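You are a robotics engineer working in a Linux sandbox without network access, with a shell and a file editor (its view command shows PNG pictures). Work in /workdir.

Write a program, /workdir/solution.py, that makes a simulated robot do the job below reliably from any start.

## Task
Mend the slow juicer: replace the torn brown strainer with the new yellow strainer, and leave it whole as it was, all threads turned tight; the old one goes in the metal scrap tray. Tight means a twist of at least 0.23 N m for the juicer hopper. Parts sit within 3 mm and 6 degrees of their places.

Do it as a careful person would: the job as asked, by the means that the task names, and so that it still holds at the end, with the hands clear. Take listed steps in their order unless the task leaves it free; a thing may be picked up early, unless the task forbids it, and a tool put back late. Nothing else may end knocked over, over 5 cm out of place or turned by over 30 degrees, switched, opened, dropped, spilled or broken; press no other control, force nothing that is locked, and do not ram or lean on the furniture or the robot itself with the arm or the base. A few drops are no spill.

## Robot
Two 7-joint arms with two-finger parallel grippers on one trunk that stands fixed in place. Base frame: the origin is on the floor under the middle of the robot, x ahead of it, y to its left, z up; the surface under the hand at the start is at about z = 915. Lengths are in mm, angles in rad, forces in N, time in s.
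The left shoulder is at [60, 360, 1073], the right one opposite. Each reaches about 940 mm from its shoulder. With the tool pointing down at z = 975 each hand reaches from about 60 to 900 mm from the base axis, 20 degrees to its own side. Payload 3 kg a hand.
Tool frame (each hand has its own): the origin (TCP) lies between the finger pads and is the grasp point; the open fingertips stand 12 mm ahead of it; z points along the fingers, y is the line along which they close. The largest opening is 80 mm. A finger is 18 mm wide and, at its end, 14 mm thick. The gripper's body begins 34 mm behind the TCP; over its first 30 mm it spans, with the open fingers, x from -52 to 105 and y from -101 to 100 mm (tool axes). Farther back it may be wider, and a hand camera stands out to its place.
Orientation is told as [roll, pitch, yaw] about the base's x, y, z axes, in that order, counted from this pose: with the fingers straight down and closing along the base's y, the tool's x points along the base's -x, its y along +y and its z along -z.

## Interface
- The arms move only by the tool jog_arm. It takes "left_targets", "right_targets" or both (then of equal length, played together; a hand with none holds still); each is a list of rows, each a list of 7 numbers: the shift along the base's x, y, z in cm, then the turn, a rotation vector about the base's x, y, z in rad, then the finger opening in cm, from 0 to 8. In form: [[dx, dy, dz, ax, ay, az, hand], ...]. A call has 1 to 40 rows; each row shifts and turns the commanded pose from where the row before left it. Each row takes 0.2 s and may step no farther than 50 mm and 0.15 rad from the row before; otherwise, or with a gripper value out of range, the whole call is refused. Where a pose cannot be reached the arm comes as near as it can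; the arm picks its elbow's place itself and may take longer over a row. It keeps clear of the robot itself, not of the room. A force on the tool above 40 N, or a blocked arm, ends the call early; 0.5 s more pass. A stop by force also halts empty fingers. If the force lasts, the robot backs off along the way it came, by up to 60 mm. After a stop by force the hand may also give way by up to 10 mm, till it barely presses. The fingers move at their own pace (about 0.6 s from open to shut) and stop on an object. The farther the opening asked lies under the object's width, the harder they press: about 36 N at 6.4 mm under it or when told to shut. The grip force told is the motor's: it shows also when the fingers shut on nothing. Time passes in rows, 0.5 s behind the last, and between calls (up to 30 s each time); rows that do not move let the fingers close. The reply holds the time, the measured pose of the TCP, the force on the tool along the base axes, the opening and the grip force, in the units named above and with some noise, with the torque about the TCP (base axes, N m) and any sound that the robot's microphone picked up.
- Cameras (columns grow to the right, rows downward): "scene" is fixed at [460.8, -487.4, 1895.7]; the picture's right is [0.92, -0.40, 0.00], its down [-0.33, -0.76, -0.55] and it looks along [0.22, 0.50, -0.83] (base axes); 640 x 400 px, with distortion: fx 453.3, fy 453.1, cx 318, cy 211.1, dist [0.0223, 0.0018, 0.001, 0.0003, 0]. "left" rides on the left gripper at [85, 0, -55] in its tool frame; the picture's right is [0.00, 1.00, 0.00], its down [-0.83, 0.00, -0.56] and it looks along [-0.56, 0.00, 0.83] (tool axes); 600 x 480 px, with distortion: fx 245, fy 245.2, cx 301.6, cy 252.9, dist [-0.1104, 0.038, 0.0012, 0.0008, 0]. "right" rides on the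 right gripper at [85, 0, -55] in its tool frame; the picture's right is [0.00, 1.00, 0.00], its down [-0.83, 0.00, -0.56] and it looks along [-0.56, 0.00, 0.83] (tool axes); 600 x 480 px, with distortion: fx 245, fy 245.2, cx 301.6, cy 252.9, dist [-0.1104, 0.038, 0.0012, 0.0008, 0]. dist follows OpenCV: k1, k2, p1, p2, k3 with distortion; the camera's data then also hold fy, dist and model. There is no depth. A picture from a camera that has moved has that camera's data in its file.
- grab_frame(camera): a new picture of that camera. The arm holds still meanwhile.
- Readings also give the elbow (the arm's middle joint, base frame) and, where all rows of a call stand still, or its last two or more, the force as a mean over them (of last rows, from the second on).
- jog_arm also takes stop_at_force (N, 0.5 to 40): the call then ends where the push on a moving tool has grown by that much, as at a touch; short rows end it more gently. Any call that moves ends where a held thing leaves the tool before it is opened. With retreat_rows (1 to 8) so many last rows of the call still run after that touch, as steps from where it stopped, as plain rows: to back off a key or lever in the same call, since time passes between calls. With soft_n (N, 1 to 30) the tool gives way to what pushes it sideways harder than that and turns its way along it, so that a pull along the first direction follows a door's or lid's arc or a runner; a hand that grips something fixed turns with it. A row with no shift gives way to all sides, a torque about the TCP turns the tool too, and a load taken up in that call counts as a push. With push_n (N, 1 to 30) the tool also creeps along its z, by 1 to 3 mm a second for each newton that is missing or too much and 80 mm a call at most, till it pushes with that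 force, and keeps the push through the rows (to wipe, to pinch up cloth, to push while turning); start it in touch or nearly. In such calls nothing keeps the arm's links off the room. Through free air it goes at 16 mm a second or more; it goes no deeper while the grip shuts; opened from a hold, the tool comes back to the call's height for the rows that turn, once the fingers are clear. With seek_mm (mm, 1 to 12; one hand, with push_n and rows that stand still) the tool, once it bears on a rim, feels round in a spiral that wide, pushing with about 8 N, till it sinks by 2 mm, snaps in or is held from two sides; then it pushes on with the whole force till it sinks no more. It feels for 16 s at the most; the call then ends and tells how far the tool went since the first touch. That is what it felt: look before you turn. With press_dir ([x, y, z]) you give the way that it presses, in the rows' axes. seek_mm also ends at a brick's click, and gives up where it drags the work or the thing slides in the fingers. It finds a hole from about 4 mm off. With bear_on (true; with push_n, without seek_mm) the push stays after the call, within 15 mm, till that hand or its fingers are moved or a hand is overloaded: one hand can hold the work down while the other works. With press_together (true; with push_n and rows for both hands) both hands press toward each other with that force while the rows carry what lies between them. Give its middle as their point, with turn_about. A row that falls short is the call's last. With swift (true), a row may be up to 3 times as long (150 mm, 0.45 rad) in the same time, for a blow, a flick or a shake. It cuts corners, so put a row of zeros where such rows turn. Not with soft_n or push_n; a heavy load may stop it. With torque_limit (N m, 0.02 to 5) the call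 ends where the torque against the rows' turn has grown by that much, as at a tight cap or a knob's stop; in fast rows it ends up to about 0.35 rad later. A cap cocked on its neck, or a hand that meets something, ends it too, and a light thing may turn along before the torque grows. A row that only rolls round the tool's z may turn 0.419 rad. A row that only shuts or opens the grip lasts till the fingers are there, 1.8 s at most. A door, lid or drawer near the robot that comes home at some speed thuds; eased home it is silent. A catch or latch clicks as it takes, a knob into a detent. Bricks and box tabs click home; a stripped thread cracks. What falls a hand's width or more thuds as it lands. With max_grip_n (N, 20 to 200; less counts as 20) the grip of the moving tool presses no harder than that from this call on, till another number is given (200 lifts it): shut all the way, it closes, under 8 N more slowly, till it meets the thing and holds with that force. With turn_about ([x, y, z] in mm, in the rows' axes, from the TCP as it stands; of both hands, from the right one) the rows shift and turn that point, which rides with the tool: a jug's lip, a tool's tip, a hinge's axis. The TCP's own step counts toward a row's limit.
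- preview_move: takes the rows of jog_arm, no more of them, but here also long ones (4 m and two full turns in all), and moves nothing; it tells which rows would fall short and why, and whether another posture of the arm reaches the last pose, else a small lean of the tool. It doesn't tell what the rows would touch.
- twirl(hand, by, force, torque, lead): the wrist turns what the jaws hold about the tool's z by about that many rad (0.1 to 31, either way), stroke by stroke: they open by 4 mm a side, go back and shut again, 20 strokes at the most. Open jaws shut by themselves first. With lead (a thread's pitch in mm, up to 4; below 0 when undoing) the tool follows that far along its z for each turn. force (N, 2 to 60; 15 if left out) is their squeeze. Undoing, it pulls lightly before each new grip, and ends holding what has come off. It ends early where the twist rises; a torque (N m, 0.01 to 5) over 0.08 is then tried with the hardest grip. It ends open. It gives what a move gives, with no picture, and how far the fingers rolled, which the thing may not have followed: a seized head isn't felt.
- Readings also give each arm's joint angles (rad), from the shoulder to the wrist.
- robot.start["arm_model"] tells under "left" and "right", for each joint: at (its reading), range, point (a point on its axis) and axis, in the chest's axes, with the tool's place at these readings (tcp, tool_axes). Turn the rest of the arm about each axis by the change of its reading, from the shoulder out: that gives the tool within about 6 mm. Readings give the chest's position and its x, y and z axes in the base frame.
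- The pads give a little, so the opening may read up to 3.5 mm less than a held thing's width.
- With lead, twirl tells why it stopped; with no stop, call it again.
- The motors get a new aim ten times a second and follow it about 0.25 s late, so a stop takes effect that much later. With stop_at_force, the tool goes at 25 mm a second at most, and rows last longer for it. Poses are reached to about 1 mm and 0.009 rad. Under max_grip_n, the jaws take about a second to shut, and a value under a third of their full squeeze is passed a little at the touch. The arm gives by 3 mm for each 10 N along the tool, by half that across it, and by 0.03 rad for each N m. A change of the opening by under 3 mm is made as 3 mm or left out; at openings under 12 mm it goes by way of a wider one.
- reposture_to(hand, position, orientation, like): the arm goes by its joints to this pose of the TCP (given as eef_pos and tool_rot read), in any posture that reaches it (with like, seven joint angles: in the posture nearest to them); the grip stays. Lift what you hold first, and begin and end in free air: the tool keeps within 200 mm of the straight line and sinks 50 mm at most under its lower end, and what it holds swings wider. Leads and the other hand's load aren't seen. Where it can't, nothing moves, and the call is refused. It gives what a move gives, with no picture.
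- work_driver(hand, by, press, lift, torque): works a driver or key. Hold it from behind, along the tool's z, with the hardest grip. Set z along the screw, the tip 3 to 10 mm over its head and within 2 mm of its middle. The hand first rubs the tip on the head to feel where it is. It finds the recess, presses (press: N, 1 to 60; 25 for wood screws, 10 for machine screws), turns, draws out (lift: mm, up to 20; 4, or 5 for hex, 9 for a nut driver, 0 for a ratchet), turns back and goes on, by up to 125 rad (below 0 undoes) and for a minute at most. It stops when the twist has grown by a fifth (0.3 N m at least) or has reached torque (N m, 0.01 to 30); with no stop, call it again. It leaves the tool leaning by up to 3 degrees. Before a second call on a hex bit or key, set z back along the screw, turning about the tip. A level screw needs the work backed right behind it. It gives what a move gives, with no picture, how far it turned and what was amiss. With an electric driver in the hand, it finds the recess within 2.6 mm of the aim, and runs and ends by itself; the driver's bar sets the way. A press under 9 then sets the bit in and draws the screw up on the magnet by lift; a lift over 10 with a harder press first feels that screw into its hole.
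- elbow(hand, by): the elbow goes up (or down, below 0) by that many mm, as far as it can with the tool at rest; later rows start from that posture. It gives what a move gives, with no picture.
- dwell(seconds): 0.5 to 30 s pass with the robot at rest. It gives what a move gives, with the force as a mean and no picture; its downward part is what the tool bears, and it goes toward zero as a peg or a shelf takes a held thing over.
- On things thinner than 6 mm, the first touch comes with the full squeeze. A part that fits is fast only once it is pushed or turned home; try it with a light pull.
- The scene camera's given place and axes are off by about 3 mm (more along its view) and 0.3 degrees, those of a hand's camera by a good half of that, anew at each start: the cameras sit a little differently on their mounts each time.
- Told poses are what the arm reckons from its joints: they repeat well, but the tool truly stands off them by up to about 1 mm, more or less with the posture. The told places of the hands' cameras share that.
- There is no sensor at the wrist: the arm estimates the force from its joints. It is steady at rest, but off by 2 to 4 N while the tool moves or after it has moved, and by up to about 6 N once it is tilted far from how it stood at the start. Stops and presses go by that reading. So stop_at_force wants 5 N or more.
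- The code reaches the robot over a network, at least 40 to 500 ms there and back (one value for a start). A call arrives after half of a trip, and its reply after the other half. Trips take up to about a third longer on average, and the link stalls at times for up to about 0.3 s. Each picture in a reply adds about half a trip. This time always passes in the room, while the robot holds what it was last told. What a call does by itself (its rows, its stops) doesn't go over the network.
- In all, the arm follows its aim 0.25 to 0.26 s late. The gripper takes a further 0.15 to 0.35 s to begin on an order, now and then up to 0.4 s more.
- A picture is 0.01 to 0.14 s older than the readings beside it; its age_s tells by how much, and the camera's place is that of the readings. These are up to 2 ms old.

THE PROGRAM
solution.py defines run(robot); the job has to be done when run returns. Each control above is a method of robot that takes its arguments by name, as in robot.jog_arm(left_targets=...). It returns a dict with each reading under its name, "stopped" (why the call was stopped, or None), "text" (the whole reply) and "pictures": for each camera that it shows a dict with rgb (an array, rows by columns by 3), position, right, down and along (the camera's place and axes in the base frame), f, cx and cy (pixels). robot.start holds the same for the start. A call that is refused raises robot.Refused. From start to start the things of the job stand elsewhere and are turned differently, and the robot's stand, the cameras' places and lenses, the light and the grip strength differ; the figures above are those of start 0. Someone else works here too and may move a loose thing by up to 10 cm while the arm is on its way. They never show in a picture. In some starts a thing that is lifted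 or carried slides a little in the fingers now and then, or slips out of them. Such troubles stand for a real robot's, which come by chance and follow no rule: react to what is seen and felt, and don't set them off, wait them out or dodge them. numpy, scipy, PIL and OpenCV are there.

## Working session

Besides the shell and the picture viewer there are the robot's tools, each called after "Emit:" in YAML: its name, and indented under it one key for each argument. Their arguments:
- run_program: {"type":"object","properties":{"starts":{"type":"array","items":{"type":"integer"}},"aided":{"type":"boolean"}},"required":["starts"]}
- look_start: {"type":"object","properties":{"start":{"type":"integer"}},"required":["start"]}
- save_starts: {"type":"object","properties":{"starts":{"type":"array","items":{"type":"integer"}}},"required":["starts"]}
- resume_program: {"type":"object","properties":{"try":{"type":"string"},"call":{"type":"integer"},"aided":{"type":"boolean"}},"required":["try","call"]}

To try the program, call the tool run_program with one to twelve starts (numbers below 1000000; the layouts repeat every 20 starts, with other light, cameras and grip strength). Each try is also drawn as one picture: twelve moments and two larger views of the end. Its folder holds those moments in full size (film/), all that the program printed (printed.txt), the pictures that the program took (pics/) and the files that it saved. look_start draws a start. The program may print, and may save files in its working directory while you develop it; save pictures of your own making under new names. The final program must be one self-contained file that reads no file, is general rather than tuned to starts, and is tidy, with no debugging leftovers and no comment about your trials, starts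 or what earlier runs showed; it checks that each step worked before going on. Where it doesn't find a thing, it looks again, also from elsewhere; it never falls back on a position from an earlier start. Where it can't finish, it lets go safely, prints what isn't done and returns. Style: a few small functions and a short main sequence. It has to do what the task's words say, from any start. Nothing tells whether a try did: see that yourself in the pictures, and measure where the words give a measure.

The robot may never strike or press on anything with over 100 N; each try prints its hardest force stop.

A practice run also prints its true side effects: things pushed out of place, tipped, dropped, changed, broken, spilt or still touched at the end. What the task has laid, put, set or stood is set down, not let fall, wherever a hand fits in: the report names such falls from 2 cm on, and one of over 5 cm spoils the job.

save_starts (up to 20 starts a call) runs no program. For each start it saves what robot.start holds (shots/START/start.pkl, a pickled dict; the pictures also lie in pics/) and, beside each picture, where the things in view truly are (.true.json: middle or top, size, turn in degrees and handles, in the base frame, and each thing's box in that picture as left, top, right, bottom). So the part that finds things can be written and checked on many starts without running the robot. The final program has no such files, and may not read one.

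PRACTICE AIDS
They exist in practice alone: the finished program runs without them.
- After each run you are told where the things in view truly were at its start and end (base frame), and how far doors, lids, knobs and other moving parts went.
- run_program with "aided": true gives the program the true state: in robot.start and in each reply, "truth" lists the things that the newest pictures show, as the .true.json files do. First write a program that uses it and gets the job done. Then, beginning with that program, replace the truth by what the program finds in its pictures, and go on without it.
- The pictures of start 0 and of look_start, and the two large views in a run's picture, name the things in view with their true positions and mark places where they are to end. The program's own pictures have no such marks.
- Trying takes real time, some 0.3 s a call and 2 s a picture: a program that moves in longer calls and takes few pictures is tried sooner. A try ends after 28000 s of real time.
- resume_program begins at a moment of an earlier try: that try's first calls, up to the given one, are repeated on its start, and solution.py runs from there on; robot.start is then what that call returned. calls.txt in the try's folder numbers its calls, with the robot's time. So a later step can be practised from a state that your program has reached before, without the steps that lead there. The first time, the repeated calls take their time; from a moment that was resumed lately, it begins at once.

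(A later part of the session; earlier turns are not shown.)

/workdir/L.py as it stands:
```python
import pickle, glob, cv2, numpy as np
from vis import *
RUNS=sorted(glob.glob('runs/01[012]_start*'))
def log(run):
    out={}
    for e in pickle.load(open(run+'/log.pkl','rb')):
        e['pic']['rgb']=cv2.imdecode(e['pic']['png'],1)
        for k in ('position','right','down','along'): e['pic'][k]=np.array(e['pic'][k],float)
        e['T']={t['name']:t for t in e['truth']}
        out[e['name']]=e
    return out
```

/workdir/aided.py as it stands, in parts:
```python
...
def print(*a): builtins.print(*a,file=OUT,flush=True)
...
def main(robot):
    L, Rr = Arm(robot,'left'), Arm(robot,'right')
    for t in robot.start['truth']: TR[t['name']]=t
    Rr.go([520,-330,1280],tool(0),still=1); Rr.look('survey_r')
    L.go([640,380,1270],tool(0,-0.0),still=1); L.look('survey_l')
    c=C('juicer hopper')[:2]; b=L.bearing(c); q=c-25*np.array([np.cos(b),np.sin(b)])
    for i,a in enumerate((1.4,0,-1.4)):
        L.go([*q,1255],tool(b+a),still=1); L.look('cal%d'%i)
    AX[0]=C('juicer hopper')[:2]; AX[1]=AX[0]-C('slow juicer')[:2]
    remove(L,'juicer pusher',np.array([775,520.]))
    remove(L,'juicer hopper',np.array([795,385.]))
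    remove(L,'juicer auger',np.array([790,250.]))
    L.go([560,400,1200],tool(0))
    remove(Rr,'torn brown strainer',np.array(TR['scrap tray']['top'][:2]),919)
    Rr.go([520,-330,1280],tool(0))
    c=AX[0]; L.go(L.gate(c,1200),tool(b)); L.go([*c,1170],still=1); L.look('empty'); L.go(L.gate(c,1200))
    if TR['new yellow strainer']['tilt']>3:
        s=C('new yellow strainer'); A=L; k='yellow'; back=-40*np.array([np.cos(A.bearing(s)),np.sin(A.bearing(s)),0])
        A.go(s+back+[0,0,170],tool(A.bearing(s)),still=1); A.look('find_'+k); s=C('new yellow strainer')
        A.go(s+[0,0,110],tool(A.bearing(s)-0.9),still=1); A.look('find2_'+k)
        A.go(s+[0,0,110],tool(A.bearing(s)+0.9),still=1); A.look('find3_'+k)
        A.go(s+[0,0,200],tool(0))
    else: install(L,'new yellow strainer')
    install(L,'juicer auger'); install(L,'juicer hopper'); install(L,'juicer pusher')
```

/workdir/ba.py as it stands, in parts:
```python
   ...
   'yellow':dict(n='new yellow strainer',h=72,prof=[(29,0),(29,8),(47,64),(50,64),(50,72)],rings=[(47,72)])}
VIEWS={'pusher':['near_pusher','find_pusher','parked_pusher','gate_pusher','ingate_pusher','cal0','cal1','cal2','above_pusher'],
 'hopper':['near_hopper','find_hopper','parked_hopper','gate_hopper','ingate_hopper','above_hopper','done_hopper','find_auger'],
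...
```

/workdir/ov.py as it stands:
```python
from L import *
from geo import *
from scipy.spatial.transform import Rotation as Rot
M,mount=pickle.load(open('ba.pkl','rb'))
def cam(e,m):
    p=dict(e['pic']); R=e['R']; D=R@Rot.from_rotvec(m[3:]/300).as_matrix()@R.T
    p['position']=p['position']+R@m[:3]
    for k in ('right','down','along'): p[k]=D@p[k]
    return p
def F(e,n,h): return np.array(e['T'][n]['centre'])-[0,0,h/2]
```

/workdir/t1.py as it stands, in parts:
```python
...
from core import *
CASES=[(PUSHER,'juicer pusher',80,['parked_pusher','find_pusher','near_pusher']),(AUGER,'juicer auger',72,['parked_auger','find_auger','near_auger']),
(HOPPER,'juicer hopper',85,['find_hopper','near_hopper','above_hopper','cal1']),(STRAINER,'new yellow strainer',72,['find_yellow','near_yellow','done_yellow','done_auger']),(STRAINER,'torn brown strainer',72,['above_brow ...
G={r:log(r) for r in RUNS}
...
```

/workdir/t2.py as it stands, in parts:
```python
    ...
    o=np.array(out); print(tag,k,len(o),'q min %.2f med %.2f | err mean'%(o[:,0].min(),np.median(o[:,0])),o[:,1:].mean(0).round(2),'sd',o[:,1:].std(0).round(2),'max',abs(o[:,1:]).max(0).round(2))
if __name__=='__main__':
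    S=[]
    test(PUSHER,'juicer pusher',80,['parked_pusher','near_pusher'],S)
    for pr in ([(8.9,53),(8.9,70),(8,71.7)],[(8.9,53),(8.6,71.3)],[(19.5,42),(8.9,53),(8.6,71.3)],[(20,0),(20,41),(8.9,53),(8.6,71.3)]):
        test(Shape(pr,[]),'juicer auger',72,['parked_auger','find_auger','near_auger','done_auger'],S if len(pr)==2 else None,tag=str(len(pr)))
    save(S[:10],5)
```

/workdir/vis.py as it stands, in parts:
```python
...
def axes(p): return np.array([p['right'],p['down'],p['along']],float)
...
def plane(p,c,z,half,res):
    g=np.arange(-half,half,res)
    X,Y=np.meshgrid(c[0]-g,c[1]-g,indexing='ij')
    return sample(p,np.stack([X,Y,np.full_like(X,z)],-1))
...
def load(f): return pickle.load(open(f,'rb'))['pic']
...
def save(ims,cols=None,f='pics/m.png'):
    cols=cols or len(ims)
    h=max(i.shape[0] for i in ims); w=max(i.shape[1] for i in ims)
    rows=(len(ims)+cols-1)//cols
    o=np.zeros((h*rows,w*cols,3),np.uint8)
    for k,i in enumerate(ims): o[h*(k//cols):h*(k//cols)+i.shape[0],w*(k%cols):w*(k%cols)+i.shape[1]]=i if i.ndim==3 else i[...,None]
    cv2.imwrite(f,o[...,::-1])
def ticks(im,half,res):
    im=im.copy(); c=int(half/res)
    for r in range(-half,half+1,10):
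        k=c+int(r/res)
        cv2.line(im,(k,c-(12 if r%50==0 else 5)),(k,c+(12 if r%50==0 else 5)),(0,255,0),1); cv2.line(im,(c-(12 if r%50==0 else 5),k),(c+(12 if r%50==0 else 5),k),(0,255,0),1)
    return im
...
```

Emit:
resume_program:
  try: "runs/012_start26"
  call: 215
  aided: true

```text
start 26: the program ran to its end; ended at 408 s after 33 calls; force stops 0; side effects: juicer pusher is still touched; picture: runs/016_start26/film.png
truly, at the start (base frame, mm): slow juicer middle [571.0, 69.0, 1017.0], turned -86.0 degrees; new yellow strainer middle [564.0, 298.0, 960.0], turned -22.0 degrees; juicer pusher middle [570.0, 70.0, 1180.0], turned -86.0 degrees; juicer hopper middle [570.0, 70.0, 1152.0], turned -86.0 degrees; torn brown strainer middle [570.0, 70.0, 1082.0], turned -86.0 degrees; scrap tray top [553.0, -182.0, 919.0], turned -113.0 degrees
truly, at the end (base frame, mm): slow juicer middle [571.0, 69.0, 1017.0], turned -91.0 degrees; new yellow strainer middle [571.0, 69.0, 1082.0], turned -50.0 degrees; juicer pusher middle [589.0, 72.0, 1243.0], turned -92.0 degrees; juicer hopper middle [571.0, 70.0, 1152.0], turned -61.0 degrees; torn brown strainer middle [553.0, -182.0, 955.0], turned -105.0 degrees; scrap tray top [553.0, -182.0, 919.0], turned -113.0 degrees; metal scrap tray middle [553.0, -182.0, 929.0], turned -113.0 degrees; small white board middle [566.0, 337.0, 919.0], turned -56.0 degrees
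truly, parts that move: hand coffee mill crank turns from 0 (shut) to 360 (open) degrees: 0 at the start, 0 to 0 on the way, 0 at the end; salad spinner lid turns from 0 (shut) to 100 (open) degrees: -0 at the start, -0 to -0 on the way, -0 at the end; hand coffee mill grounds drawer slides from 0 (shut) to 75 (open) mm: 0 at the start, 0 to 0 on the way, 0 at the end; salad spinner basket turns from 0 (shut) to 90 (open) degrees: 0 at the start, 0 to 0 on the way, 0 at the end
juicer pusher 24.5
(0, 0) true off [ 0.7 -0.9] -> dz -0.8 part [0.7 0.1 0. ] 0 hand [-0.2  0.5] F [-0.3, 0.4, 0.9] juicer [0. 0. 0.]
(2, 0) true off [ 2.7 -0.9] -> dz 53.9 part [ 3.7 -0.9 55. ] 1 hand [ 2.  -0.7] F [0.3, 0.2, -0.9] juicer [0. 0. 0.]
   >> ['the left tool went since the first touch: [-4.0, 2.8, -2.1]']
   seek -> dz 52.0 part [ 0.7  0.1 53. ] 5 hand [-1.9  2.3] F [-3.5, -2.1, 6.3] None juicer [0. 0. 0.]
SHORT [ 568.4   72.2 1280.5] [ 569.5   72.6 1276.2]
(0, 3) true off [2.7 1.1] -> dz 53.2 part [ 2.7  1.1 54. ] 6 hand [-0.5  2.8] F [0.0, -1.1, 0.5] juicer [0. 0. 0.]
   >> ['the left tool went since the first touch: [3.6, 3.2, -1.3]']
   seek -> dz 51.9 part [ 8.7  3.1 54. ] 12 hand [4.  5.4] F [-4.9, -4.3, 6.9] None juicer [4. 0. 2.]
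SHORT [ 574.3   75.3 1280.5] [ 576.9   78.3 1276.3]
(-4, 0) true off [ 0.7 -1.9] -> dz 52.2 part [ 0.7 -1.9 54. ] 10 hand [-4.   0.4] F [0.0, 0.8, 0.9] juicer [1. 0. 0.]
   >> ['the left tool went since the first touch: [1.1, 4.1, -2.0]']
   seek -> dz 50.3 part [ 3.7  1.1 53. ] 15 hand [-2.6  4.1] F [-4.7, -4.8, 7.0] None juicer [2. 0. 1.]
SHORT [ 567.7   74.  1280.5] [ 570.4   77.  1276.7]
(0, -5.5) true off [ 4.7 -6.9] -> dz 53.6 part [ 4.7 -6.9 56. ] 13 hand [-0.7 -4.4] F [-0.3, -0.8, -0.6] juicer [1. 0. 0.]
   >> ['the left tool went since the first touch: [-0.2, 5.0, -1.9]']
   seek -> dz 51.9 part [ 5.7 -2.9 54. ] 15 hand [-0.6  0.5] F [-2.6, 0.6, 4.6] None juicer [1. 0. 0.]
SHORT [ 569.7   70.4 1280.5] [ 570.7   70.5 1276.2]
(7, 0) true off [13.7 -3.9] -> dz 53.8 part [13.7 -3.9 56. ] 15 hand [ 7.5 -0.6] F [-1.1, -1.5, 0.4] juicer [1. 0. 0.]
   >> ['the left tool went since the first touch: [4.9, 4.2, 0.8]']
   seek -> dz 54.5 part [17.7  1.1 57. ] 11 hand [12.4  3.7] F [-1.6, -0.5, 6.7] None juicer [1. 0. 0.]
SHORT [ 582.7   73.6 1280.5] [ 584.    73.9 1275.9]
```

```bash
cd /workdir && cat > core.py <<'E'
from collections import namedtuple
import cv2
import numpy as np
from scipy.spatial.transform import Rotation

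UP = np.array([0.0, 0.0, 1.0])
COLOUR_WEIGHT = np.float32([1, 1.5, 1.5])

# Turned shapes: (radius, height under the top) from the foot up, further rings on the top,
# and the height from which the real outline is truly round.
Shape = namedtuple("Shape", "profile rings round_from", defaults=((), -np.inf))
PUSHER = Shape(((22.7, -78), (22.7, -25.5), (28.4, -25.4), (28, -20.5), (13, -20), (13, -2), (11.8, -0.4)))
HOPPER = Shape(((73.5, -85), (73.5, -71.5), (27, -53), (27, 0)), ((24.5, 0),))
AUGER = Shape(((20, -72), (25.5, -34), (9, -19), (8.7, -0.8)), (), -20)
STRAINER = Shape(((30, -72), (30, -64), (47, -10.1), (50, -10), (50, 0)), ((46, 0),))


def unit(v):
    return v / np.linalg.norm(v, axis=-1, keepdims=True)


def turn(vector):
    return Rotation.from_rotvec(vector).as_matrix()


def tipped_to(axis):
    """The least turn that takes the vertical to this axis."""
    return turn(np.cross(UP, axis) / np.sinc(np.arccos(np.clip(axis[2], -1, 1)) / np.pi))


def sample(image, uv):
    uv = uv.astype(np.float32)
    return cv2.remap(image, uv[..., 0], uv[..., 1], cv2.INTER_LINEAR)


def grid(half, step):
    line = np.arange(-half + step / 2, half, step)
    return np.array([(x, y, 0) for x in line for y in line])


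class View:
    def __init__(self, picture, opening, shift=0.0):
        self.picture, self.opening = picture, opening
        self.eye = np.array(picture["position"], float) + shift
        self.axes = np.array([picture[k] for k in ("right", "down", "along")], float)
        lab = cv2.cvtColor(picture["rgb"].astype(np.float32) / 255, cv2.COLOR_RGB2Lab) * COLOUR_WEIGHT
        self.lab = cv2.GaussianBlur(lab, (0, 0), 0.7)
        gy, gx = np.gradient(cv2.GaussianBlur(lab, (0, 0), 1.2), axis=(0, 1))
        xx, yy, xy = (gx * gx).sum(2), (gy * gy).sum(2), (gx * gy).sum(2)
        weight = self.shows(np.dstack(np.indices(xx.shape)[::-1])) / (xx + yy + 1)
        self.directions = cv2.GaussianBlur(np.dstack([(xx - yy) * weight, 2 * xy * weight]).astype(np.float32), (0, 0), 1.2)

    def project(self, points):
        p = self.picture
        q = (points - self.eye) @ self.axes.T
        x, y = (np.clip(q[..., k] / np.maximum(q[..., 2], 1), -3, 3) for k in (0, 1))
        k1, k2, p1, p2, k3 = p["dist"]
        r2 = x * x + y * y
        gain = 1 + r2 * (k1 + r2 * (k2 + r2 * k3))
        u = x * gain + 2 * p1 * x * y + p2 * (r2 + 2 * x * x)
        v = y * gain + 2 * p2 * x * y + p1 * (r2 + 2 * y * y)
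        return np.stack([p["f"] * u + p["cx"], p["fy"] * v + p["cy"]], -1)

    def shows(self, uv):
        u, v = uv[..., 0], uv[..., 1]
        between_fingers = (abs(u - self.picture["cx"]) < 1.1 * self.opening) & (v < 420)
        return (u > 4) & (u < self.lab.shape[1] - 4) & (v > 4) & ((v < 314) | between_fingers)

    def normals(self, points, tangents):
        return unit(self.project(points + 0.1 * tangents) - self.project(points) + 1e-9)[:, ::-1] * [1, -1]

    def match(self, points, tangents, shifts=np.zeros((1, 3))):
        a, b = self.normals(points, tangents).T
        seen = sample(self.directions, self.project(points + shifts[:, None]))
        return (seen * np.c_[a * a - b * b, 2 * a * b]).sum(2).mean(1)

    def nearest_edges(self, uv, normals, span):
        steps = np.arange(-span - 1, span + 1.1, 0.5)
        lines = uv[:, None] + steps[:, None] * normals[:, None]
        side = 1.5 * normals[:, None, ::-1] * [1, -1]
        colour = sum(sample(self.lab, lines + k * side) for k in (-1, 0, 1)) / 3
        slope = np.linalg.norm(colour[:, 2:] - colour[:, :-2], axis=2)
        before, here, after, steps = slope[:, :-2], slope[:, 1:-1], slope[:, 2:], steps[2:-2]
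        peaks = here * ((here >= before) & (here >= after))
        best = np.arange(len(uv)), np.argmax(peaks * np.exp(-(steps / span) ** 2), 1)
        shift = 0.25 * (before - after)[best] / np.minimum((before - 2 * here + after)[best], -1e-6)
        return uv + (steps[best[1]] + shift)[:, None] * normals, peaks[best] > 1.2


def outline(shape, top, axis, eye):
    """Points and tangents of the edges of a turned shape that are visible from the eye."""
    frame = tipped_to(axis)
    eye = (eye - top) @ frame
    bearing, away = np.arctan2(eye[1], eye[0]), np.hypot(eye[0], eye[1]) + 1e-6
    rows = [(r, a, z, 1, 0, 0) for r, z in shape.profile + shape.rings
            for a in np.linspace(0, 2 * np.pi, int(12 + 1.2 * r), endpoint=False)]
    for (r0, z0), (r1, z1) in zip(shape.profile, shape.profile[1:]):
        flare = (r1 - r0) / (z1 - z0)
        cos = (r0 - flare * (z0 - eye[2])) / away
        if abs(cos) < 1:
            rows += [(r0 + flare * (z - z0), bearing + side * np.arccos(cos), z, 0, flare, 1)
                     for z in np.arange(z0 + 2, z1, 3) for side in (-1, 1)]
    r, a, z, around, out, up = np.array(rows).T
    points = np.c_[r * np.cos(a), r * np.sin(a), z]
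    tangents = np.c_[out * np.cos(a) - around * np.sin(a), out * np.sin(a) + around * np.cos(a), up]
    radii, heights = np.array(shape.profile).T
    levels = np.r_[np.arange(heights[0], heights[-1], 2.0), heights]
    share = (levels - z[:, None]) / (eye[2] - z[:, None])
    passing = points[:, None, :2] + share[..., None] * (eye[:2] - points[:, None, :2])
    inside = np.linalg.norm(passing, axis=2) < np.interp(levels, heights, radii) - 0.3
    seen = ~((share > 1e-3) & inside).any(1)
    return top + points[seen] @ frame.T, tangents[seen] @ frame.T


def search(views, edges, centre, half, variants=(UP,), step=3):
    found, shifts = [], grid(min(half, 30), step)
    for tile in centre + grid(half, 2 * min(half, 30)):
        for variant in variants:
            score = np.mean([v.match(*edges(tile, variant, v.eye), shifts) for v in views], 0)
            found.append((score.max(), tile + shifts[score.argmax()], variant))
    return sorted(found, key=lambda f: -f[0])


def fit(view, shape, top, axis, slack, spans=(4, 3, 2, 2)):
    scale = np.array([slack[0], slack[0], slack[1], slack[2], slack[2]])
    across = tipped_to(axis)[:, :2]
    x = np.zeros(5)
    def pose(x):
        return top + (x * scale)[:3], turn(across @ (x * scale)[3:]) @ axis
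    for span in spans:
        t, a = pose(x)
        points, tangents = outline(shape, t, a, view.eye)
        uv, normals = view.project(points), view.normals(points, tangents)
        edges, good = view.nearest_edges(uv, normals, span)
        good &= view.shows(uv) & ((points - t) @ a > shape.round_from)
        moves = [np.tile(e, (len(points), 1)) for e in np.eye(3)] + [np.cross(e, points - t) for e in across.T]
        J = np.stack([((view.project(points + 1e-3 * s * m) - uv) * normals).sum(1) * 1e3 for m, s in zip(moves, scale)], 1)[good]
        miss = ((edges - uv) * normals).sum(1)[good]
        step = np.zeros(5)
        for _ in range(5):
            w = 0.1 / (1 + ((miss - J @ step) * 3 / span) ** 2) ** 2
            step = np.linalg.solve(J.T @ (J * w[:, None]) + np.eye(5), J.T @ (w * miss) - x)
        x = x + step
    t, a = pose(x)
    points, tangents = outline(shape, t, a, view.eye)
    return view.match(points, tangents)[0] / max(view.shows(view.project(points)).mean(), 0.5), t, a
E
cat > t3.py <<'E'
from ov import *
import core,sys,time
from core import *
from functools import partial
G={r:log(r) for r in RUNS}
NM={'pusher':(PUSHER,'juicer pusher',80),'auger':(AUGER,'juicer auger',72),'hopper':(HOPPER,'juicer hopper',85),'yellow':(STRAINER,'new yellow strainer',72),'brown':(STRAINER,'torn brown strainer',72)}
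def V(r,e,full=False):
    if 'v' not in e: e['v']=View(cam(e,mount[r]),e['width'])
    return e['v']
def rep(tag,out):
    o=np.array(out); print(tag,len(o),'q min %.2f med %.2f | mean'%(o[:,0].min(),np.median(o[:,0])),o[:,1:].mean(0).round(2),'sd',o[:,1:].std(0).round(2),'max',abs(o[:,1:]).max(0).round(1))
if __name__=='__main__':
  for p,ks in [('auger',['above_auger','done_auger','parked_auger','near_auger','find_auger']),('pusher',['above_pusher','cal1','done_pusher','near_pusher']),('hopper',['inover_pusher','done_pusher']),('yellow',['inover_auger'])]:
    sh,n,h=NM[p]
    for k in ks:
        out=[]
        for r,g in G.items():
            if k not in g or n not in g[k]['T'] or g[k]['T'][n]['tilt']>1: continue
            e=g[k]; v=V(r,e); T=np.array(e['T'][n]['centre'])+[0,0,h/2]
            c=search([v],partial(outline,sh),T+[3,-4,0],30)[0]
            c=search([v],partial(outline,sh),c[1],3,step=1)[0]
            q,t,a=fit(v,sh,c[1],UP,(5,0.3,0.002))
            out.append([q,*(e['R'].T@(t-T))[:2]])
        rep(p+' '+k,out)
  print('in hand: error of the middle (tool axes), tilt')
  for p in ('pusher','auger','hopper','yellow'):
    sh,n,h=NM[p]
    for k in ('gate_','ingate_','inover_'):
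        out=[]
        for r,g in G.items():
            if k+p not in g or n not in g[k+p]['T']: continue
            e=g[k+p]; v=V(r,e); C=np.array(e['T'][n]['centre'])
            q,t,a=fit(v,sh,C+[1,-1,h/2+2],UP,(2,3,0.03),(8,6,4,3,2,2))
            out.append([q,*(t-a*h/2-C)@e['R'],*np.degrees(a@e['R']-UP@e['R'])[:2]])
        if out: rep(k+p,out)
E
python3 t3.py
```

```text
auger above_auger 16 q min 0.35 med 0.50 | mean [0.47 0.62] sd [0.44 0.5 ] max [1.3 1.5]
auger done_auger 14 q min 0.41 med 0.50 | mean [0.7  0.67] sd [0.43 0.6 ] max [1.3 1.6]
auger parked_auger 16 q min 0.45 med 0.52 | mean [0.91 0.6 ] sd [0.38 0.47] max [1.5 1.2]
auger near_auger 15 q min 0.47 med 0.53 | mean [1.18 0.44] sd [0.75 0.55] max [3.3 1.5]
auger find_auger 15 q min 0.50 med 0.55 | mean [0.59 0.68] sd [0.44 0.61] max [1.2 1.6]
pusher above_pusher 16 q min 0.47 med 0.51 | mean [-0.22  0.05] sd [0.3  0.37] max [0.6 1. ]
pusher cal1 16 q min 0.49 med 0.53 | mean [-0.28 -0.03] sd [0.32 0.41] max [0.8 1. ]
pusher done_pusher 13 q min 0.48 med 0.51 | mean [-0.35 -0.2 ] sd [0.51 0.36] max [1.7 0.8]
pusher near_pusher 13 q min 0.56 med 0.64 | mean [-0.2   0.04] sd [0.38 0.46] max [1. 1.]
hopper inover_pusher 13 q min 0.57 med 0.61 | mean [-0.25  0.03] sd [0.31 0.33] max [1.  0.7]
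hopper done_pusher 13 q min 0.60 med 0.63 | mean [-0.18  0.13] sd [0.37 0.36] max [1.2 0.7]
yellow inover_auger 11 q min 0.60 med 0.60 | mean [-0.03 -0.  ] sd [0.31 0.39] max [0.4 0.7]
in hand: error of the middle (tool axes), tilt
gate_pusher 16 q min 0.44 med 0.56 | mean [-0.05 -0.12 -0.9  -0.36 -0.28] sd [0.37 0.45 0.57 0.28 0.25] max [0.9 1.  1.9 0.8 0.7]
ingate_pusher 13 q min 0.52 med 0.62 | mean [-0.42 -0.24 -0.47 -0.39 -0.22] sd [0.3  0.22 0.25 0.13 0.18] max [0.9 0.7 0.9 0.7 0.5]
inover_pusher 13 q min 0.57 med 0.62 | mean [-0.3  -0.16 -0.2  -0.64 -0.15] sd [0.35 0.33 0.33 0.26 0.19] max [1.  0.7 0.7 1.  0.6]
gate_auger 16 q min 0.34 med 0.41 | mean [-0.94 -0.76 -1.29 -0.01  0.01] sd [0.18 0.33 0.6  0.03 0.04] max [1.3 1.4 2.5 0.1 0.1]
ingate_auger 14 q min 0.23 med 0.40 | mean [-1.29 -0.38 -1.52 -0.01  0.01] sd [0.35 0.32 0.83 0.03 0.03] max [2.2 1.1 2.8 0.1 0.1]
inover_auger 14 q min 0.15 med 0.31 | mean [-1.23 -0.33 -1.31 -0.   -0.01] sd [0.3  0.38 0.7  0.04 0.05] max [2.1 1.3 2.1 0.1 0.1]
gate_hopper 16 q min 0.66 med 0.71 | mean [-0.23 -0.03 -0.11 -0.29 -0.13] sd [0.46 0.24 0.34 0.36 0.2 ] max [1.1 0.6 0.8 0.7 0.4]
ingate_hopper 13 q min 0.68 med 0.72 | mean [-0.08 -0.01 -0.07 -0.14 -0.04] sd [0.3  0.38 0.26 0.36 0.24] max [0.8 0.7 0.5 0.8 0.5]
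inover_hopper 13 q min 0.64 med 0.70 | mean [-0.13 -0.01 -0.07 -0.27 -0.32] sd [0.44 0.49 0.43 0.22 0.2 ] max [0.9 0.9 0.8 0.6 0.8]
ingate_yellow 12 q min 0.50 med 0.84 | mean [-0.13 -0.22 -0.4  -0.44  0.16] sd [0.3  0.36 1.17 0.53 0.48] max [0.6 0.8 2.5 1.5 1. ]
inover_yellow 12 q min 0.50 med 0.64 | mean [-0.35 -0.18 -0.32 -0.6   0.01] sd [0.42 0.31 0.97 0.6  0.41] max [0.9 0.6 2.6 1.4 0.7]
```

```bash
cd /workdir && cat >> core.py <<'E'


TILTS = (UP,) + tuple(turn([0.26 * np.cos(a), 0.26 * np.sin(a), 0]) @ UP for a in np.arange(8) * np.pi / 4)


def tray_outline(middle, yaw, eye):
    """Points and tangents along the rim and the floor of the square tray."""
    rows = [(turn(UP * (yaw + side * np.pi / 2)), [half, along, z])
            for half, z in TRAY_SQUARES for side in range(4) for along in np.linspace(-52, 52, 10)]
    return middle + np.array([frame @ p for frame, p in rows]), np.array([frame[:, 1] for frame, _ in rows])
TRAY_SQUARES=((75,0),(70,-24))
E
cat > t4.py <<'E'
import json,pickle,time,sys
import core
from core import *
from functools import partial,lru_cache
def truth(s):
    import glob
    T={}
    for f in glob.glob(f'shots/{s}/**/*.true.json',recursive=True):
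        j=json.load(open(f)); j=j if isinstance(j,list) else j.get('things',j)
        for t in j: T[t['name']]=t
    return T
if __name__=='__main__':
  for s in range(20):
    st=pickle.load(open(f'shots/{s}/start.pkl','rb')); T=truth(s)
    vs=[View(st['pictures'][k],80) for k in ('left','right')]
    def best(c,p): 
        return max([q for q,t,a in c if np.linalg.norm((t-p)[:2])<10],default=0),max(q for q,t,a in c if np.linalg.norm((t-p)[:2])>25)
    o=[]
    t0=time.time()
    for v in vs:
        p=np.array(T['juicer hopper']['centre']); o+=best(search([v],partial(outline,HOPPER),np.array([600,50,1195.]),300),p)
    t1=time.time()
    p=np.array(T['new yellow strainer']['centre']); c=search(vs[:1],partial(outline,STRAINER),np.array([600,330,993.]),270,TILTS)
    f=sorted([fit(vs[0],STRAINER,t,a,(8,5,0.15)) for q,t,a in c[:8]],key=lambda f:-f[0])
    o+=[c[0][0],f[0][0],np.linalg.norm(f[0][1]-36*f[0][2]-p),np.degrees(np.arccos(f[0][2][2])),T['new yellow strainer']['tilt'],max(q for q,t,a in c if np.linalg.norm((t-p)[:2])>45)]
    t2=time.time()
    print(s,np.round(st['left_eef_pos']),np.round(st['right_eef_pos']),' '.join('%.2f'%x for x in o),'%.1f %.1f'%(t1-t0,t2-t1))
E
python3 t4.py; python3 -c "
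from t4 import *
for s in (0,5,9): print({k:(v.get('centre'),v.get('size')) for k,v in truth(s).items()})" | cut -c1-1500
```

```text
0 [ 554.  391. 1354.] [ 454. -171. 1388.] 0.60 0.27 0.67 0.35 0.92 0.92 6.58 15.94 0.00 0.47 1.6 4.6
1 [ 492.  362. 1356.] [ 478.  -82. 1342.] 0.63 0.28 0.66 0.32 0.95 0.96 12.09 0.75 17.00 0.39 1.6 4.4
2 [ 534.  402. 1369.] [ 474. -102. 1359.] 0.59 0.26 0.64 0.34 0.86 0.84 2.46 16.57 17.00 0.40 1.5 4.4
3 [ 407.  320. 1406.] [ 407.  -58. 1364.] 0.60 0.30 0.60 0.33 0.94 0.95 3.88 0.86 0.00 0.36 1.5 4.6
4 [ 387.  293. 1403.] [ 335.  -26. 1421.] 0.63 0.29 0.65 0.46 0.89 0.89 4.48 2.64 0.00 0.41 1.5 4.5
5 [ 399.  348. 1420.] [ 335.  -20. 1401.] 0.69 0.31 0.47 0.46 0.92 0.92 5.63 0.91 0.00 0.38 1.5 4.6
6 [ 434.  216. 1432.] [ 457. -162. 1383.] 0.60 0.47 0.67 0.32 0.91 0.90 3.95 0.63 0.00 0.41 1.5 4.8
7 [ 477.  255. 1371.] [ 396. -108. 1418.] 0.58 0.41 0.60 0.36 0.89 0.90 4.15 11.97 0.00 0.40 1.6 4.7
8 [ 425.  235. 1374.] [ 447. -188. 1411.] 0.60 0.38 0.58 0.37 0.90 0.90 3.84 2.38 0.00 0.37 1.6 4.7
9 [ 420.  243. 1405.] [ 464. -139. 1393.] 0.57 0.39 0.65 0.35 0.94 0.93 4.28 15.02 14.00 0.43 1.5 4.7
10 [ 480.  294. 1371.] [ 329.  -67. 1423.] 0.64 0.43 0.61 0.33 0.91 0.92 5.06 1.16 0.00 0.38 1.5 4.4
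11 [ 418.  246. 1338.] [ 476.  -95. 1344.] 0.58 0.43 0.62 0.37 0.91 0.91 5.40 12.17 0.00 0.39 1.4 4.7
12 [ 489.  292. 1387.] [ 445. -193. 1408.] 0.62 0.40 0.65 0.35 0.87 0.89 2.81 13.72 13.00 0.48 1.5 4.7
13 [ 481.  355. 1377.] [ 456. -164. 1381.] 0.61 0.28 0.65 0.39 0.94 0.94 7.98 15.00 16.00 0.43 1.6 4.6
14 [ 498.  379. 1376.] [ 318. -108. 1441.] 0.67 0.30 0.47 0.33 0.93 0.94 9.44 11.10 0.00 0.45 1.6 4.7
15 [ 467.  304. 1394.] [ 316. -113. 1441.] 0.64 0.47 0.54 0.46 0.95 0.96 3.74 0.12 0.00 0.40 1.6 4.6
16 [ 456.  307. 1340.] [ 466. -134. 1360.] 0.55 0.37 0.71 0.32 0.92 0.92 3.26 13.17 14.00 0.37 1.5 4.6
17 [ 466.  271. 1396.] [ 474. -102. 1353.] 0.53 0.40 0.61 0.38 0.91 0.92 3.19 1.13 0.00 0.39 1.5 4.6
18 [ 553.  400. 1361.] [ 482.  -58. 1340.] 0.54 0.27 0.59 0.32 0.95 0.94 4.70 1.96 0.00 0.48 1.6 4.7
19 [ 465.  293. 1348.] [ 326.  -84. 1440.] 0.59 0.32 0.61 0.34 0.79 0.78 4.59 14.29 13.00 0.42 1.6 4.8
{'slow juicer': ([605.0, 88.0, 1017.0], [229.0, 156.0, 205.0]), 'new yellow strainer': ([564.0, 348.0, 960.0], [100.0, 100.0, 72.0]), 'juicer pusher': ([605.0, 89.0, 1180.0], [56.0, 56.0, 80.0]), 'juicer hopper': ([605.0, 89.0, 1152.0], [147.0, 147.0, 85.0]), 'torn brown strainer': ([605.0, 89.0, 1082.0], [100.0, 100.0, 72.0]), 'scrap tray': (None, [144.0, 144.0]), 'small white board': ([564.0, 348.0, 919.0], [150.0, 150.0, 9.0]), 'orange t-shirt': ([573.0, 569.0, 947.0], None)}
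{'slow juicer': ([585.0, 153.0, 1017.0], [229.0, 156.0, 205.0]), 'new yellow strainer': ([576.0, 370.0, 960.0], [100.0, 100.0, 72.0]), 'juicer pusher': ([584.0, 154.0, 1180.0], [56.0, 56.0, 80.0]), 'juicer hopper': ([584.0, 154.0, 1152.0], [147.0, 147.0, 85.0]), 'torn brown strainer': ([584.0, 154.0, 1082.0], [100.0, 100.0, 72.0]), 'scrap tray': (None, [144.0, 144.0])}
{'slow juicer': ([636.0, 50.0, 1017.0], [229.0, 156.0, 205.0]), 'new yellow strainer': ([533.0, 268.0, 957.0], [100.0, 100.0, 72.0]), 'juicer pusher': ([636.0, 51.0, 1180.0], [56.0, 56.0, 80.0]), 'juicer hopper': ([636.0, 51.0, 1152.0], [147.0, 147.0, 85.0]), 'torn brown strainer': ([636.0, 51.0, 1082.0], [100.0, 100.0, 72.0]), 'scrap tray': (None, [144.0, 144.0])}
```

```bash
cd /workdir && cat > t5.py <<'E'
from t3 import *
from t4 import truth
import core
YAWS=np.radians(np.arange(0,90,6))
from functools import lru_cache
ims=[]
for r in RUNS[:10]:
    e=G[r]['survey_r']; t=e['T']['scrap tray']; c=np.array(t['top'])
    im=plane(e['pic'],c,943,100,0.625); ims.append(ticks(im,100,0.625))
for r in RUNS[:5]:
    e=G[r]['over_brown']; ims.append(cv2.resize(e['pic']['rgb'][:400,100:500],(320,320)))
save(ims,5)
for r in RUNS:
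    g=G[r]
    if g['find_yellow']['T']['new yellow strainer']['tilt']>1:
        for k in ('find_yellow','find2_yellow','find3_yellow'):
            e=g[k]; v=V(r,e); t=e['T']['new yellow strainer']; p=np.array(t['centre'])
            c=search([v],partial(outline,STRAINER),p+[3,4,35],30,TILTS)
            f=sorted([fit(v,STRAINER,t_,a,(8,5,0.15),(8,6,4,3,2,2)) for q,t_,a in c[:9]],key=lambda f:-f[0])
            print(r,k,t['tilt'],[(round(q,2),np.round(t_-36*a-p,1).tolist(),np.round(np.degrees(a[:2]),1).tolist()) for q,t_,a in (f[0],f[-1])],[round(float(q[0]),2) for q in f])
E
python3 t5.py | sed 's/np.float64//g'
```

```text
runs/011_start1 find_yellow 17 [((0.96), [-1.2, -0.6, -0.8], [-15.4, 1.1]), ((0.61), [-8.0, 3.5, -0.6], [14.5, 0.3])] [0.96, 0.96, 0.95, 0.88, 0.86, 0.85, 0.79, 0.71, 0.61]
runs/011_start1 find2_yellow 17 [((0.96), [-0.1, -0.5, -0.8], [-16.5, 1.2]), ((0.6), [-8.8, 2.9, -1.5], [9.8, -10.3])] [0.96, 0.96, 0.91, 0.85, 0.81, 0.73, 0.72, 0.63, 0.6]
runs/011_start1 find3_yellow 17 [((0.95), [-0.8, -0.2, -0.8], [-16.4, 1.2]), ((0.63), [-11.9, 1.3, -2.1], [12.3, -0.8])] [0.95, 0.91, 0.91, 0.84, 0.78, 0.7, 0.65, 0.64, 0.63]
runs/011_start12 find_yellow 13 [((0.87), [0.6, 0.4, -1.1], [-0.1, -13.4]), ((0.57), [3.5, -14.4, -0.6], [4.8, 8.7])] [0.87, 0.87, 0.87, 0.75, 0.71, 0.69, 0.69, 0.59, 0.57]
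runs/011_start12 find2_yellow 13 [((0.82), [1.2, 0.1, -0.7], [-0.2, -13.2]), ((0.47), [-3.1, -10.3, -0.1], [16.4, 0.6])] [0.82, 0.67, 0.65, 0.57, 0.57, 0.55, 0.52, 0.52, 0.47]
runs/011_start12 find3_yellow 13 [((0.95), [0.2, 0.1, -0.9], [-0.4, -13.1]), ((0.59), [-2.4, -6.1, -1.9], [9.3, 9.2])] [0.95, 0.95, 0.91, 0.9, 0.8, 0.76, 0.63, 0.61, 0.59]
runs/011_start2 find_yellow 17 [((0.82), [-0.4, 0.2, -0.6], [5.2, 15.8]), ((0.42), [4.5, 13.4, -0.7], [10.6, -9.6])] [0.82, 0.82, 0.73, 0.61, 0.56, 0.55, 0.52, 0.49, 0.42]
runs/011_start2 find2_yellow 17 [((0.92), [-1.1, 1.3, -0.3], [5.1, 16.0]), ((0.56), [3.0, 11.2, -1.7], [-0.4, -12.9])] [0.92, 0.92, 0.78, 0.77, 0.63, 0.6, 0.6, 0.56, 0.56]
runs/011_start2 find3_yellow 17 [((0.82), [0.4, 0.2, -0.1], [4.9, 16.0]), ((0.41), [2.2, 10.3, 1.2], [2.5, -1.1])] [0.82, 0.82, 0.48, 0.48, 0.48, 0.45, 0.44, 0.43, 0.41]
```

View /workdir/pics/m.png

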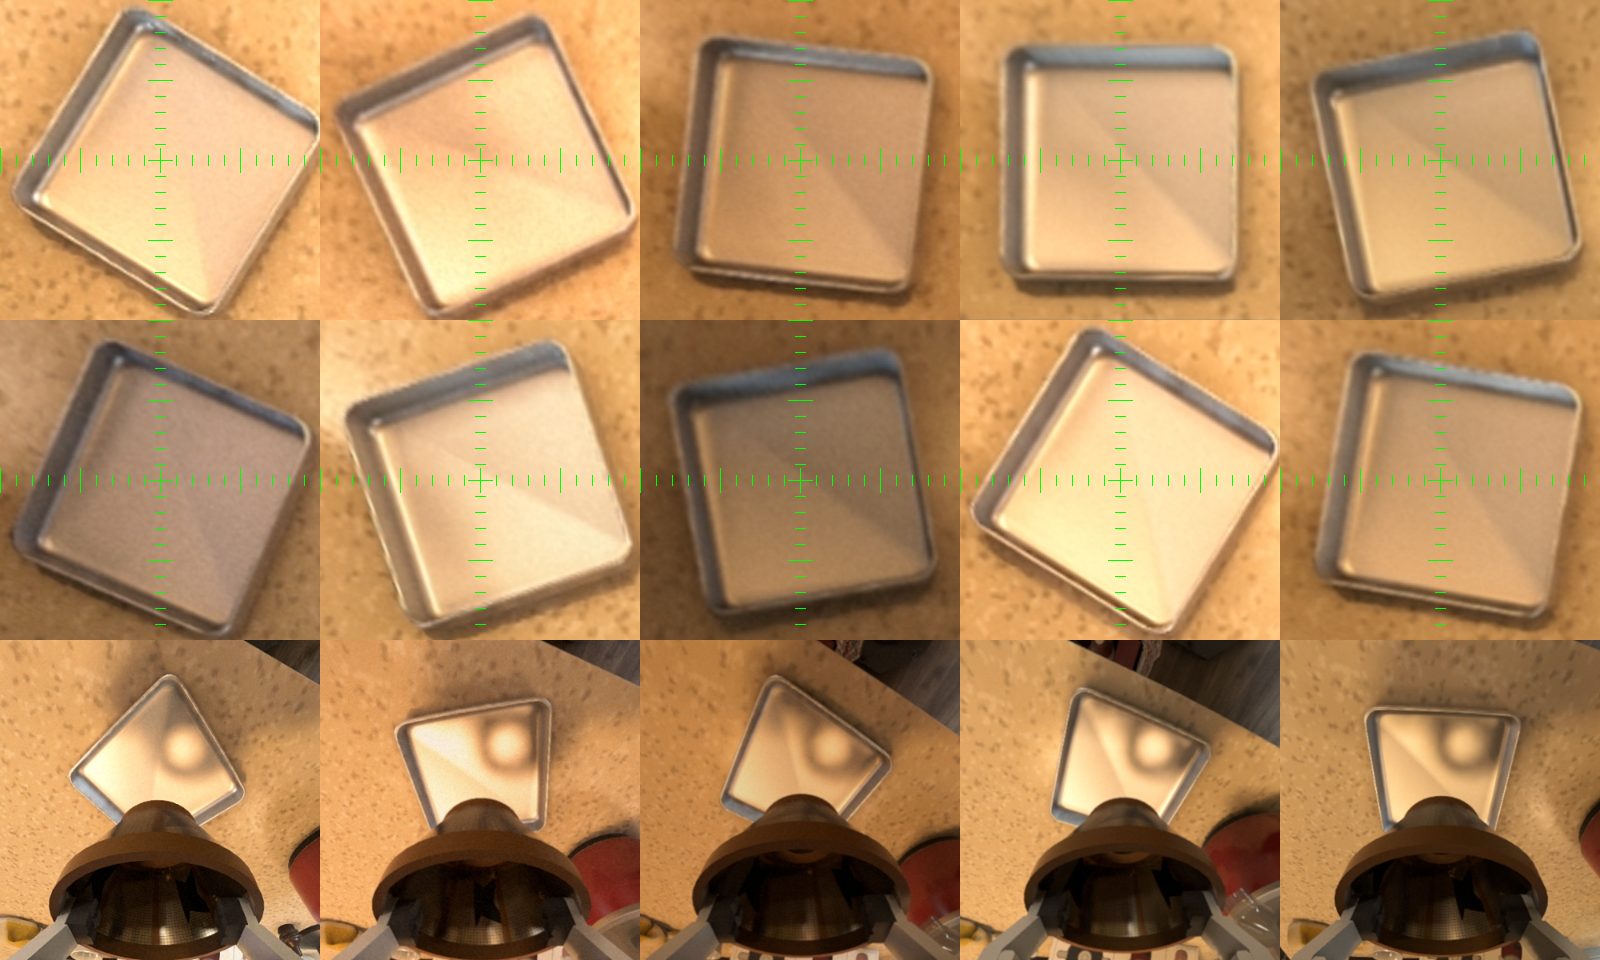

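```bash
cd /workdir && cat > t6.py <<'E'
from t3 import *
from t4 import truth
import core
YAWS=np.radians(np.arange(0,90,6))
def tray_outline(middle,yaw,eye):
    side=np.array([(half,along,z) for half,z in SQ for along in np.linspace(-52,52,10)])
    frames=[turn(UP*(yaw+k*np.pi/2)) for k in range(4)]
    return middle+np.vstack([side@f.T for f in frames]),np.repeat([f[:,1] for f in frames],len(side),0)
for SQ in (((74,0),),((74,0),(70,-24)),((74,0),(66,-24))):
    o=[]
    for r in RUNS:
        g=G[r]; row=[]
        for k in ('survey_r','over_brown','parked_brown'):
            e=g[k]; v=View(e['pic'],e['width']); t=e['T'].get('scrap tray') or g['survey_r']['T']['scrap tray']; p=np.array(t['top'])+[0,0,24]
            c=search([v],tray_outline,p+[7,11,0],120,YAWS)
            row+=[c[0][0],max(q for q,t,a in c if np.linalg.norm((t-p)[:2])>25),np.linalg.norm(c[0][1]-p)]
        e=g['survey_l']; p=np.array(e['T']['small white board']['centre'])*[1,1,0]+[0,0,943] if 'small white board' in e['T'] else np.array([570,350,943.])
        row.append(search([V(r,e)],tray_outline,p,60,YAWS)[0][0])
        o.append(row)
    o=np.array(o); print(SQ,'\n min',o.min(0).round(2),'\n max',o.max(0).round(2))
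# colours
def ring(v,t,r,z):
    a=np.linspace(0,6.28,24); return np.median(sample(v.lab,v.project(t+np.c_[r*np.cos(a),r*np.sin(a),z+0*a])[None])[0],0)
for p,ks,pr in [('pusher',['find_pusher','parked_pusher','above_pusher','done_pusher'],[(8,0)]),('auger',['find_auger','parked_auger','above_auger','done_auger'],[(5,0)]),('hopper',['find_hopper','cal1','above_hopper','survey_l'],[(50,-62)]),('yellow',['survey_l','find_yellow','done_yellow'],[(48,0),(30,0)]),('brown',['above_auger','above_brown','parked_brown'],[(48,0),(30,0)])]:
    sh,n,h=NM[p]
    for k in ks:
      for rz in pr:
        o=[]
        for r,g in G.items():
            if k not in g or n not in g[k]['T'] or g[k]['T'][n]['tilt']>1: continue
            e=g[k]; v=V(r,e) if k[-5:]!='brown' else View(e['pic'],80); T=np.array(e['T'][n]['centre'])+[0,0,h/2]
            c=ring(v,T,*rz); ref=np.percentile(v.lab[:314,:,0],75); o.append([c[0]/ref,c[2]/1.5/(c[0]+16),c[1]/1.5/(c[0]+16)])
        o=np.array(o); print(p,k,rz,'min',o.min(0).round(2),'max',o.max(0).round(2))
E
python3 t6.py
```

```text
((74, 0),) 
 min [0.9  0.32 0.71 0.58 0.32 0.71 0.47 0.28 0.71 0.46] 
 max [ 0.95  0.5  10.98  0.72  0.72 27.5   0.75  0.45 10.12  0.71]
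((74, 0), (70, -24)) 
 min [0.88 0.25 0.71 0.56 0.28 0.71 0.47 0.34 0.71 0.34] 
 max [0.95 0.41 6.52 0.71 0.34 5.52 0.61 0.41 6.04 0.65]
((74, 0), (66, -24)) 
 min [0.87 0.27 2.55 0.55 0.29 0.71 0.41 0.31 0.71 0.27] 
 max [0.94 0.44 6.52 0.7  0.35 6.52 0.56 0.38 3.54 0.56]
pusher find_pusher (8, 0) min [1.05 0.08 0.02] max [1.15 0.37 0.12]
pusher parked_pusher (8, 0) min [0.94 0.04 0.02] max [1.15 0.35 0.11]
pusher above_pusher (8, 0) min [0.92 0.37 0.11] max [1.07 0.49 0.18]
pusher done_pusher (8, 0) min [0.89 0.37 0.11] max [1.08 0.49 0.18]
auger find_auger (5, 0) min [0.27 0.42 0.22] max [0.34 0.57 0.31]
auger parked_auger (5, 0) min [0.23 0.38 0.21] max [0.31 0.55 0.3 ]
auger above_auger (5, 0) min [0.26 0.4  0.2 ] max [0.43 0.52 0.28]
auger done_auger (5, 0) min [0.27 0.44 0.2 ] max [0.41 0.54 0.31]
hopper find_hopper (50, -62) min [0.28 0.05 0.03] max [0.35 0.27 0.11]
hopper cal1 (50, -62) min [0.33 0.24 0.07] max [0.39 0.37 0.15]
hopper above_hopper (50, -62) min [0.23 0.18 0.07] max [0.31 0.35 0.15]
hopper survey_l (50, -62) min [0. 0. 0.] max [0.18 0.08 0.05]
yellow survey_l (48, 0) min [0.69 0.65 0.21] max [0.93 0.74 0.33]
yellow survey_l (30, 0) min [0.26 0.44 0.15] max [0.56 0.64 0.32]
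yellow find_yellow (48, 0) min [0.86 0.67 0.22] max [1.   0.74 0.31]
yellow find_yellow (30, 0) min [0.29 0.26 0.09] max [0.39 0.64 0.29]
yellow done_yellow (48, 0) min [0.92 0.64 0.25] max [0.97 0.76 0.37]
yellow done_yellow (30, 0) min [0.27 0.28 0.12] max [0.34 0.48 0.24]
brown above_auger (48, 0) min [0.49 0.58 0.31] max [0.58 0.67 0.42]
brown above_auger (30, 0) min [0.04 0.13 0.09] max [0.13 0.38 0.23]
brown above_brown (48, 0) min [0.4  0.43 0.2 ] max [0.65 0.61 0.35]
brown above_brown (30, 0) min [0.05 0.14 0.11] max [0.16 0.52 0.29]
brown parked_brown (48, 0) min [0.41 0.36 0.19] max [0.72 0.68 0.44]
brown parked_brown (30, 0) min [0.07 0.19 0.13] max [0.22 0.52 0.29]
```

```bash
cd /workdir && cat > t7.py <<'E'
from t4 import *
from vis import save
STEP=4
def free_map(view):
    x,y=np.meshgrid(np.arange(300,1000,STEP),np.arange(-100,900,STEP),indexing='ij')
    pts=np.dstack([x,y,np.full(x.shape,915.)]); uv=view.project(pts)
    lab=cv2.medianBlur(sample(view.lab,uv),5)
    slope=np.linalg.norm(np.concatenate(np.gradient(cv2.GaussianBlur(lab,(0,0),1),axis=(0,1)),2),axis=2)
    seen=view.shows(uv)
    flat=seen&(slope<TH)
    ref=np.median(lab[flat],0)
    hue=np.abs(np.arctan2(lab[...,2],lab[...,1])-np.arctan2(ref[2],ref[1]))
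    free=flat&(abs(lab[...,0]-ref[0])<30)&(hue<0.3)
    return free,sample(view.picture['rgb'],uv),slope
TH=2.0
ims=[]
for s in range(20):
    st=pickle.load(open(f'shots/{s}/start.pkl','rb')); v=View(st['pictures']['left'],80)
    f,im,sl=free_map(v); im=im.copy(); im[~f]=im[~f]*0.45+np.array([0,0,110])
    ims.append(cv2.resize(im[::-1,::-1],None,fx=1.5,fy=1.5))
save(ims,5)
E
python3 t7.py
```

```text
(no output)
```

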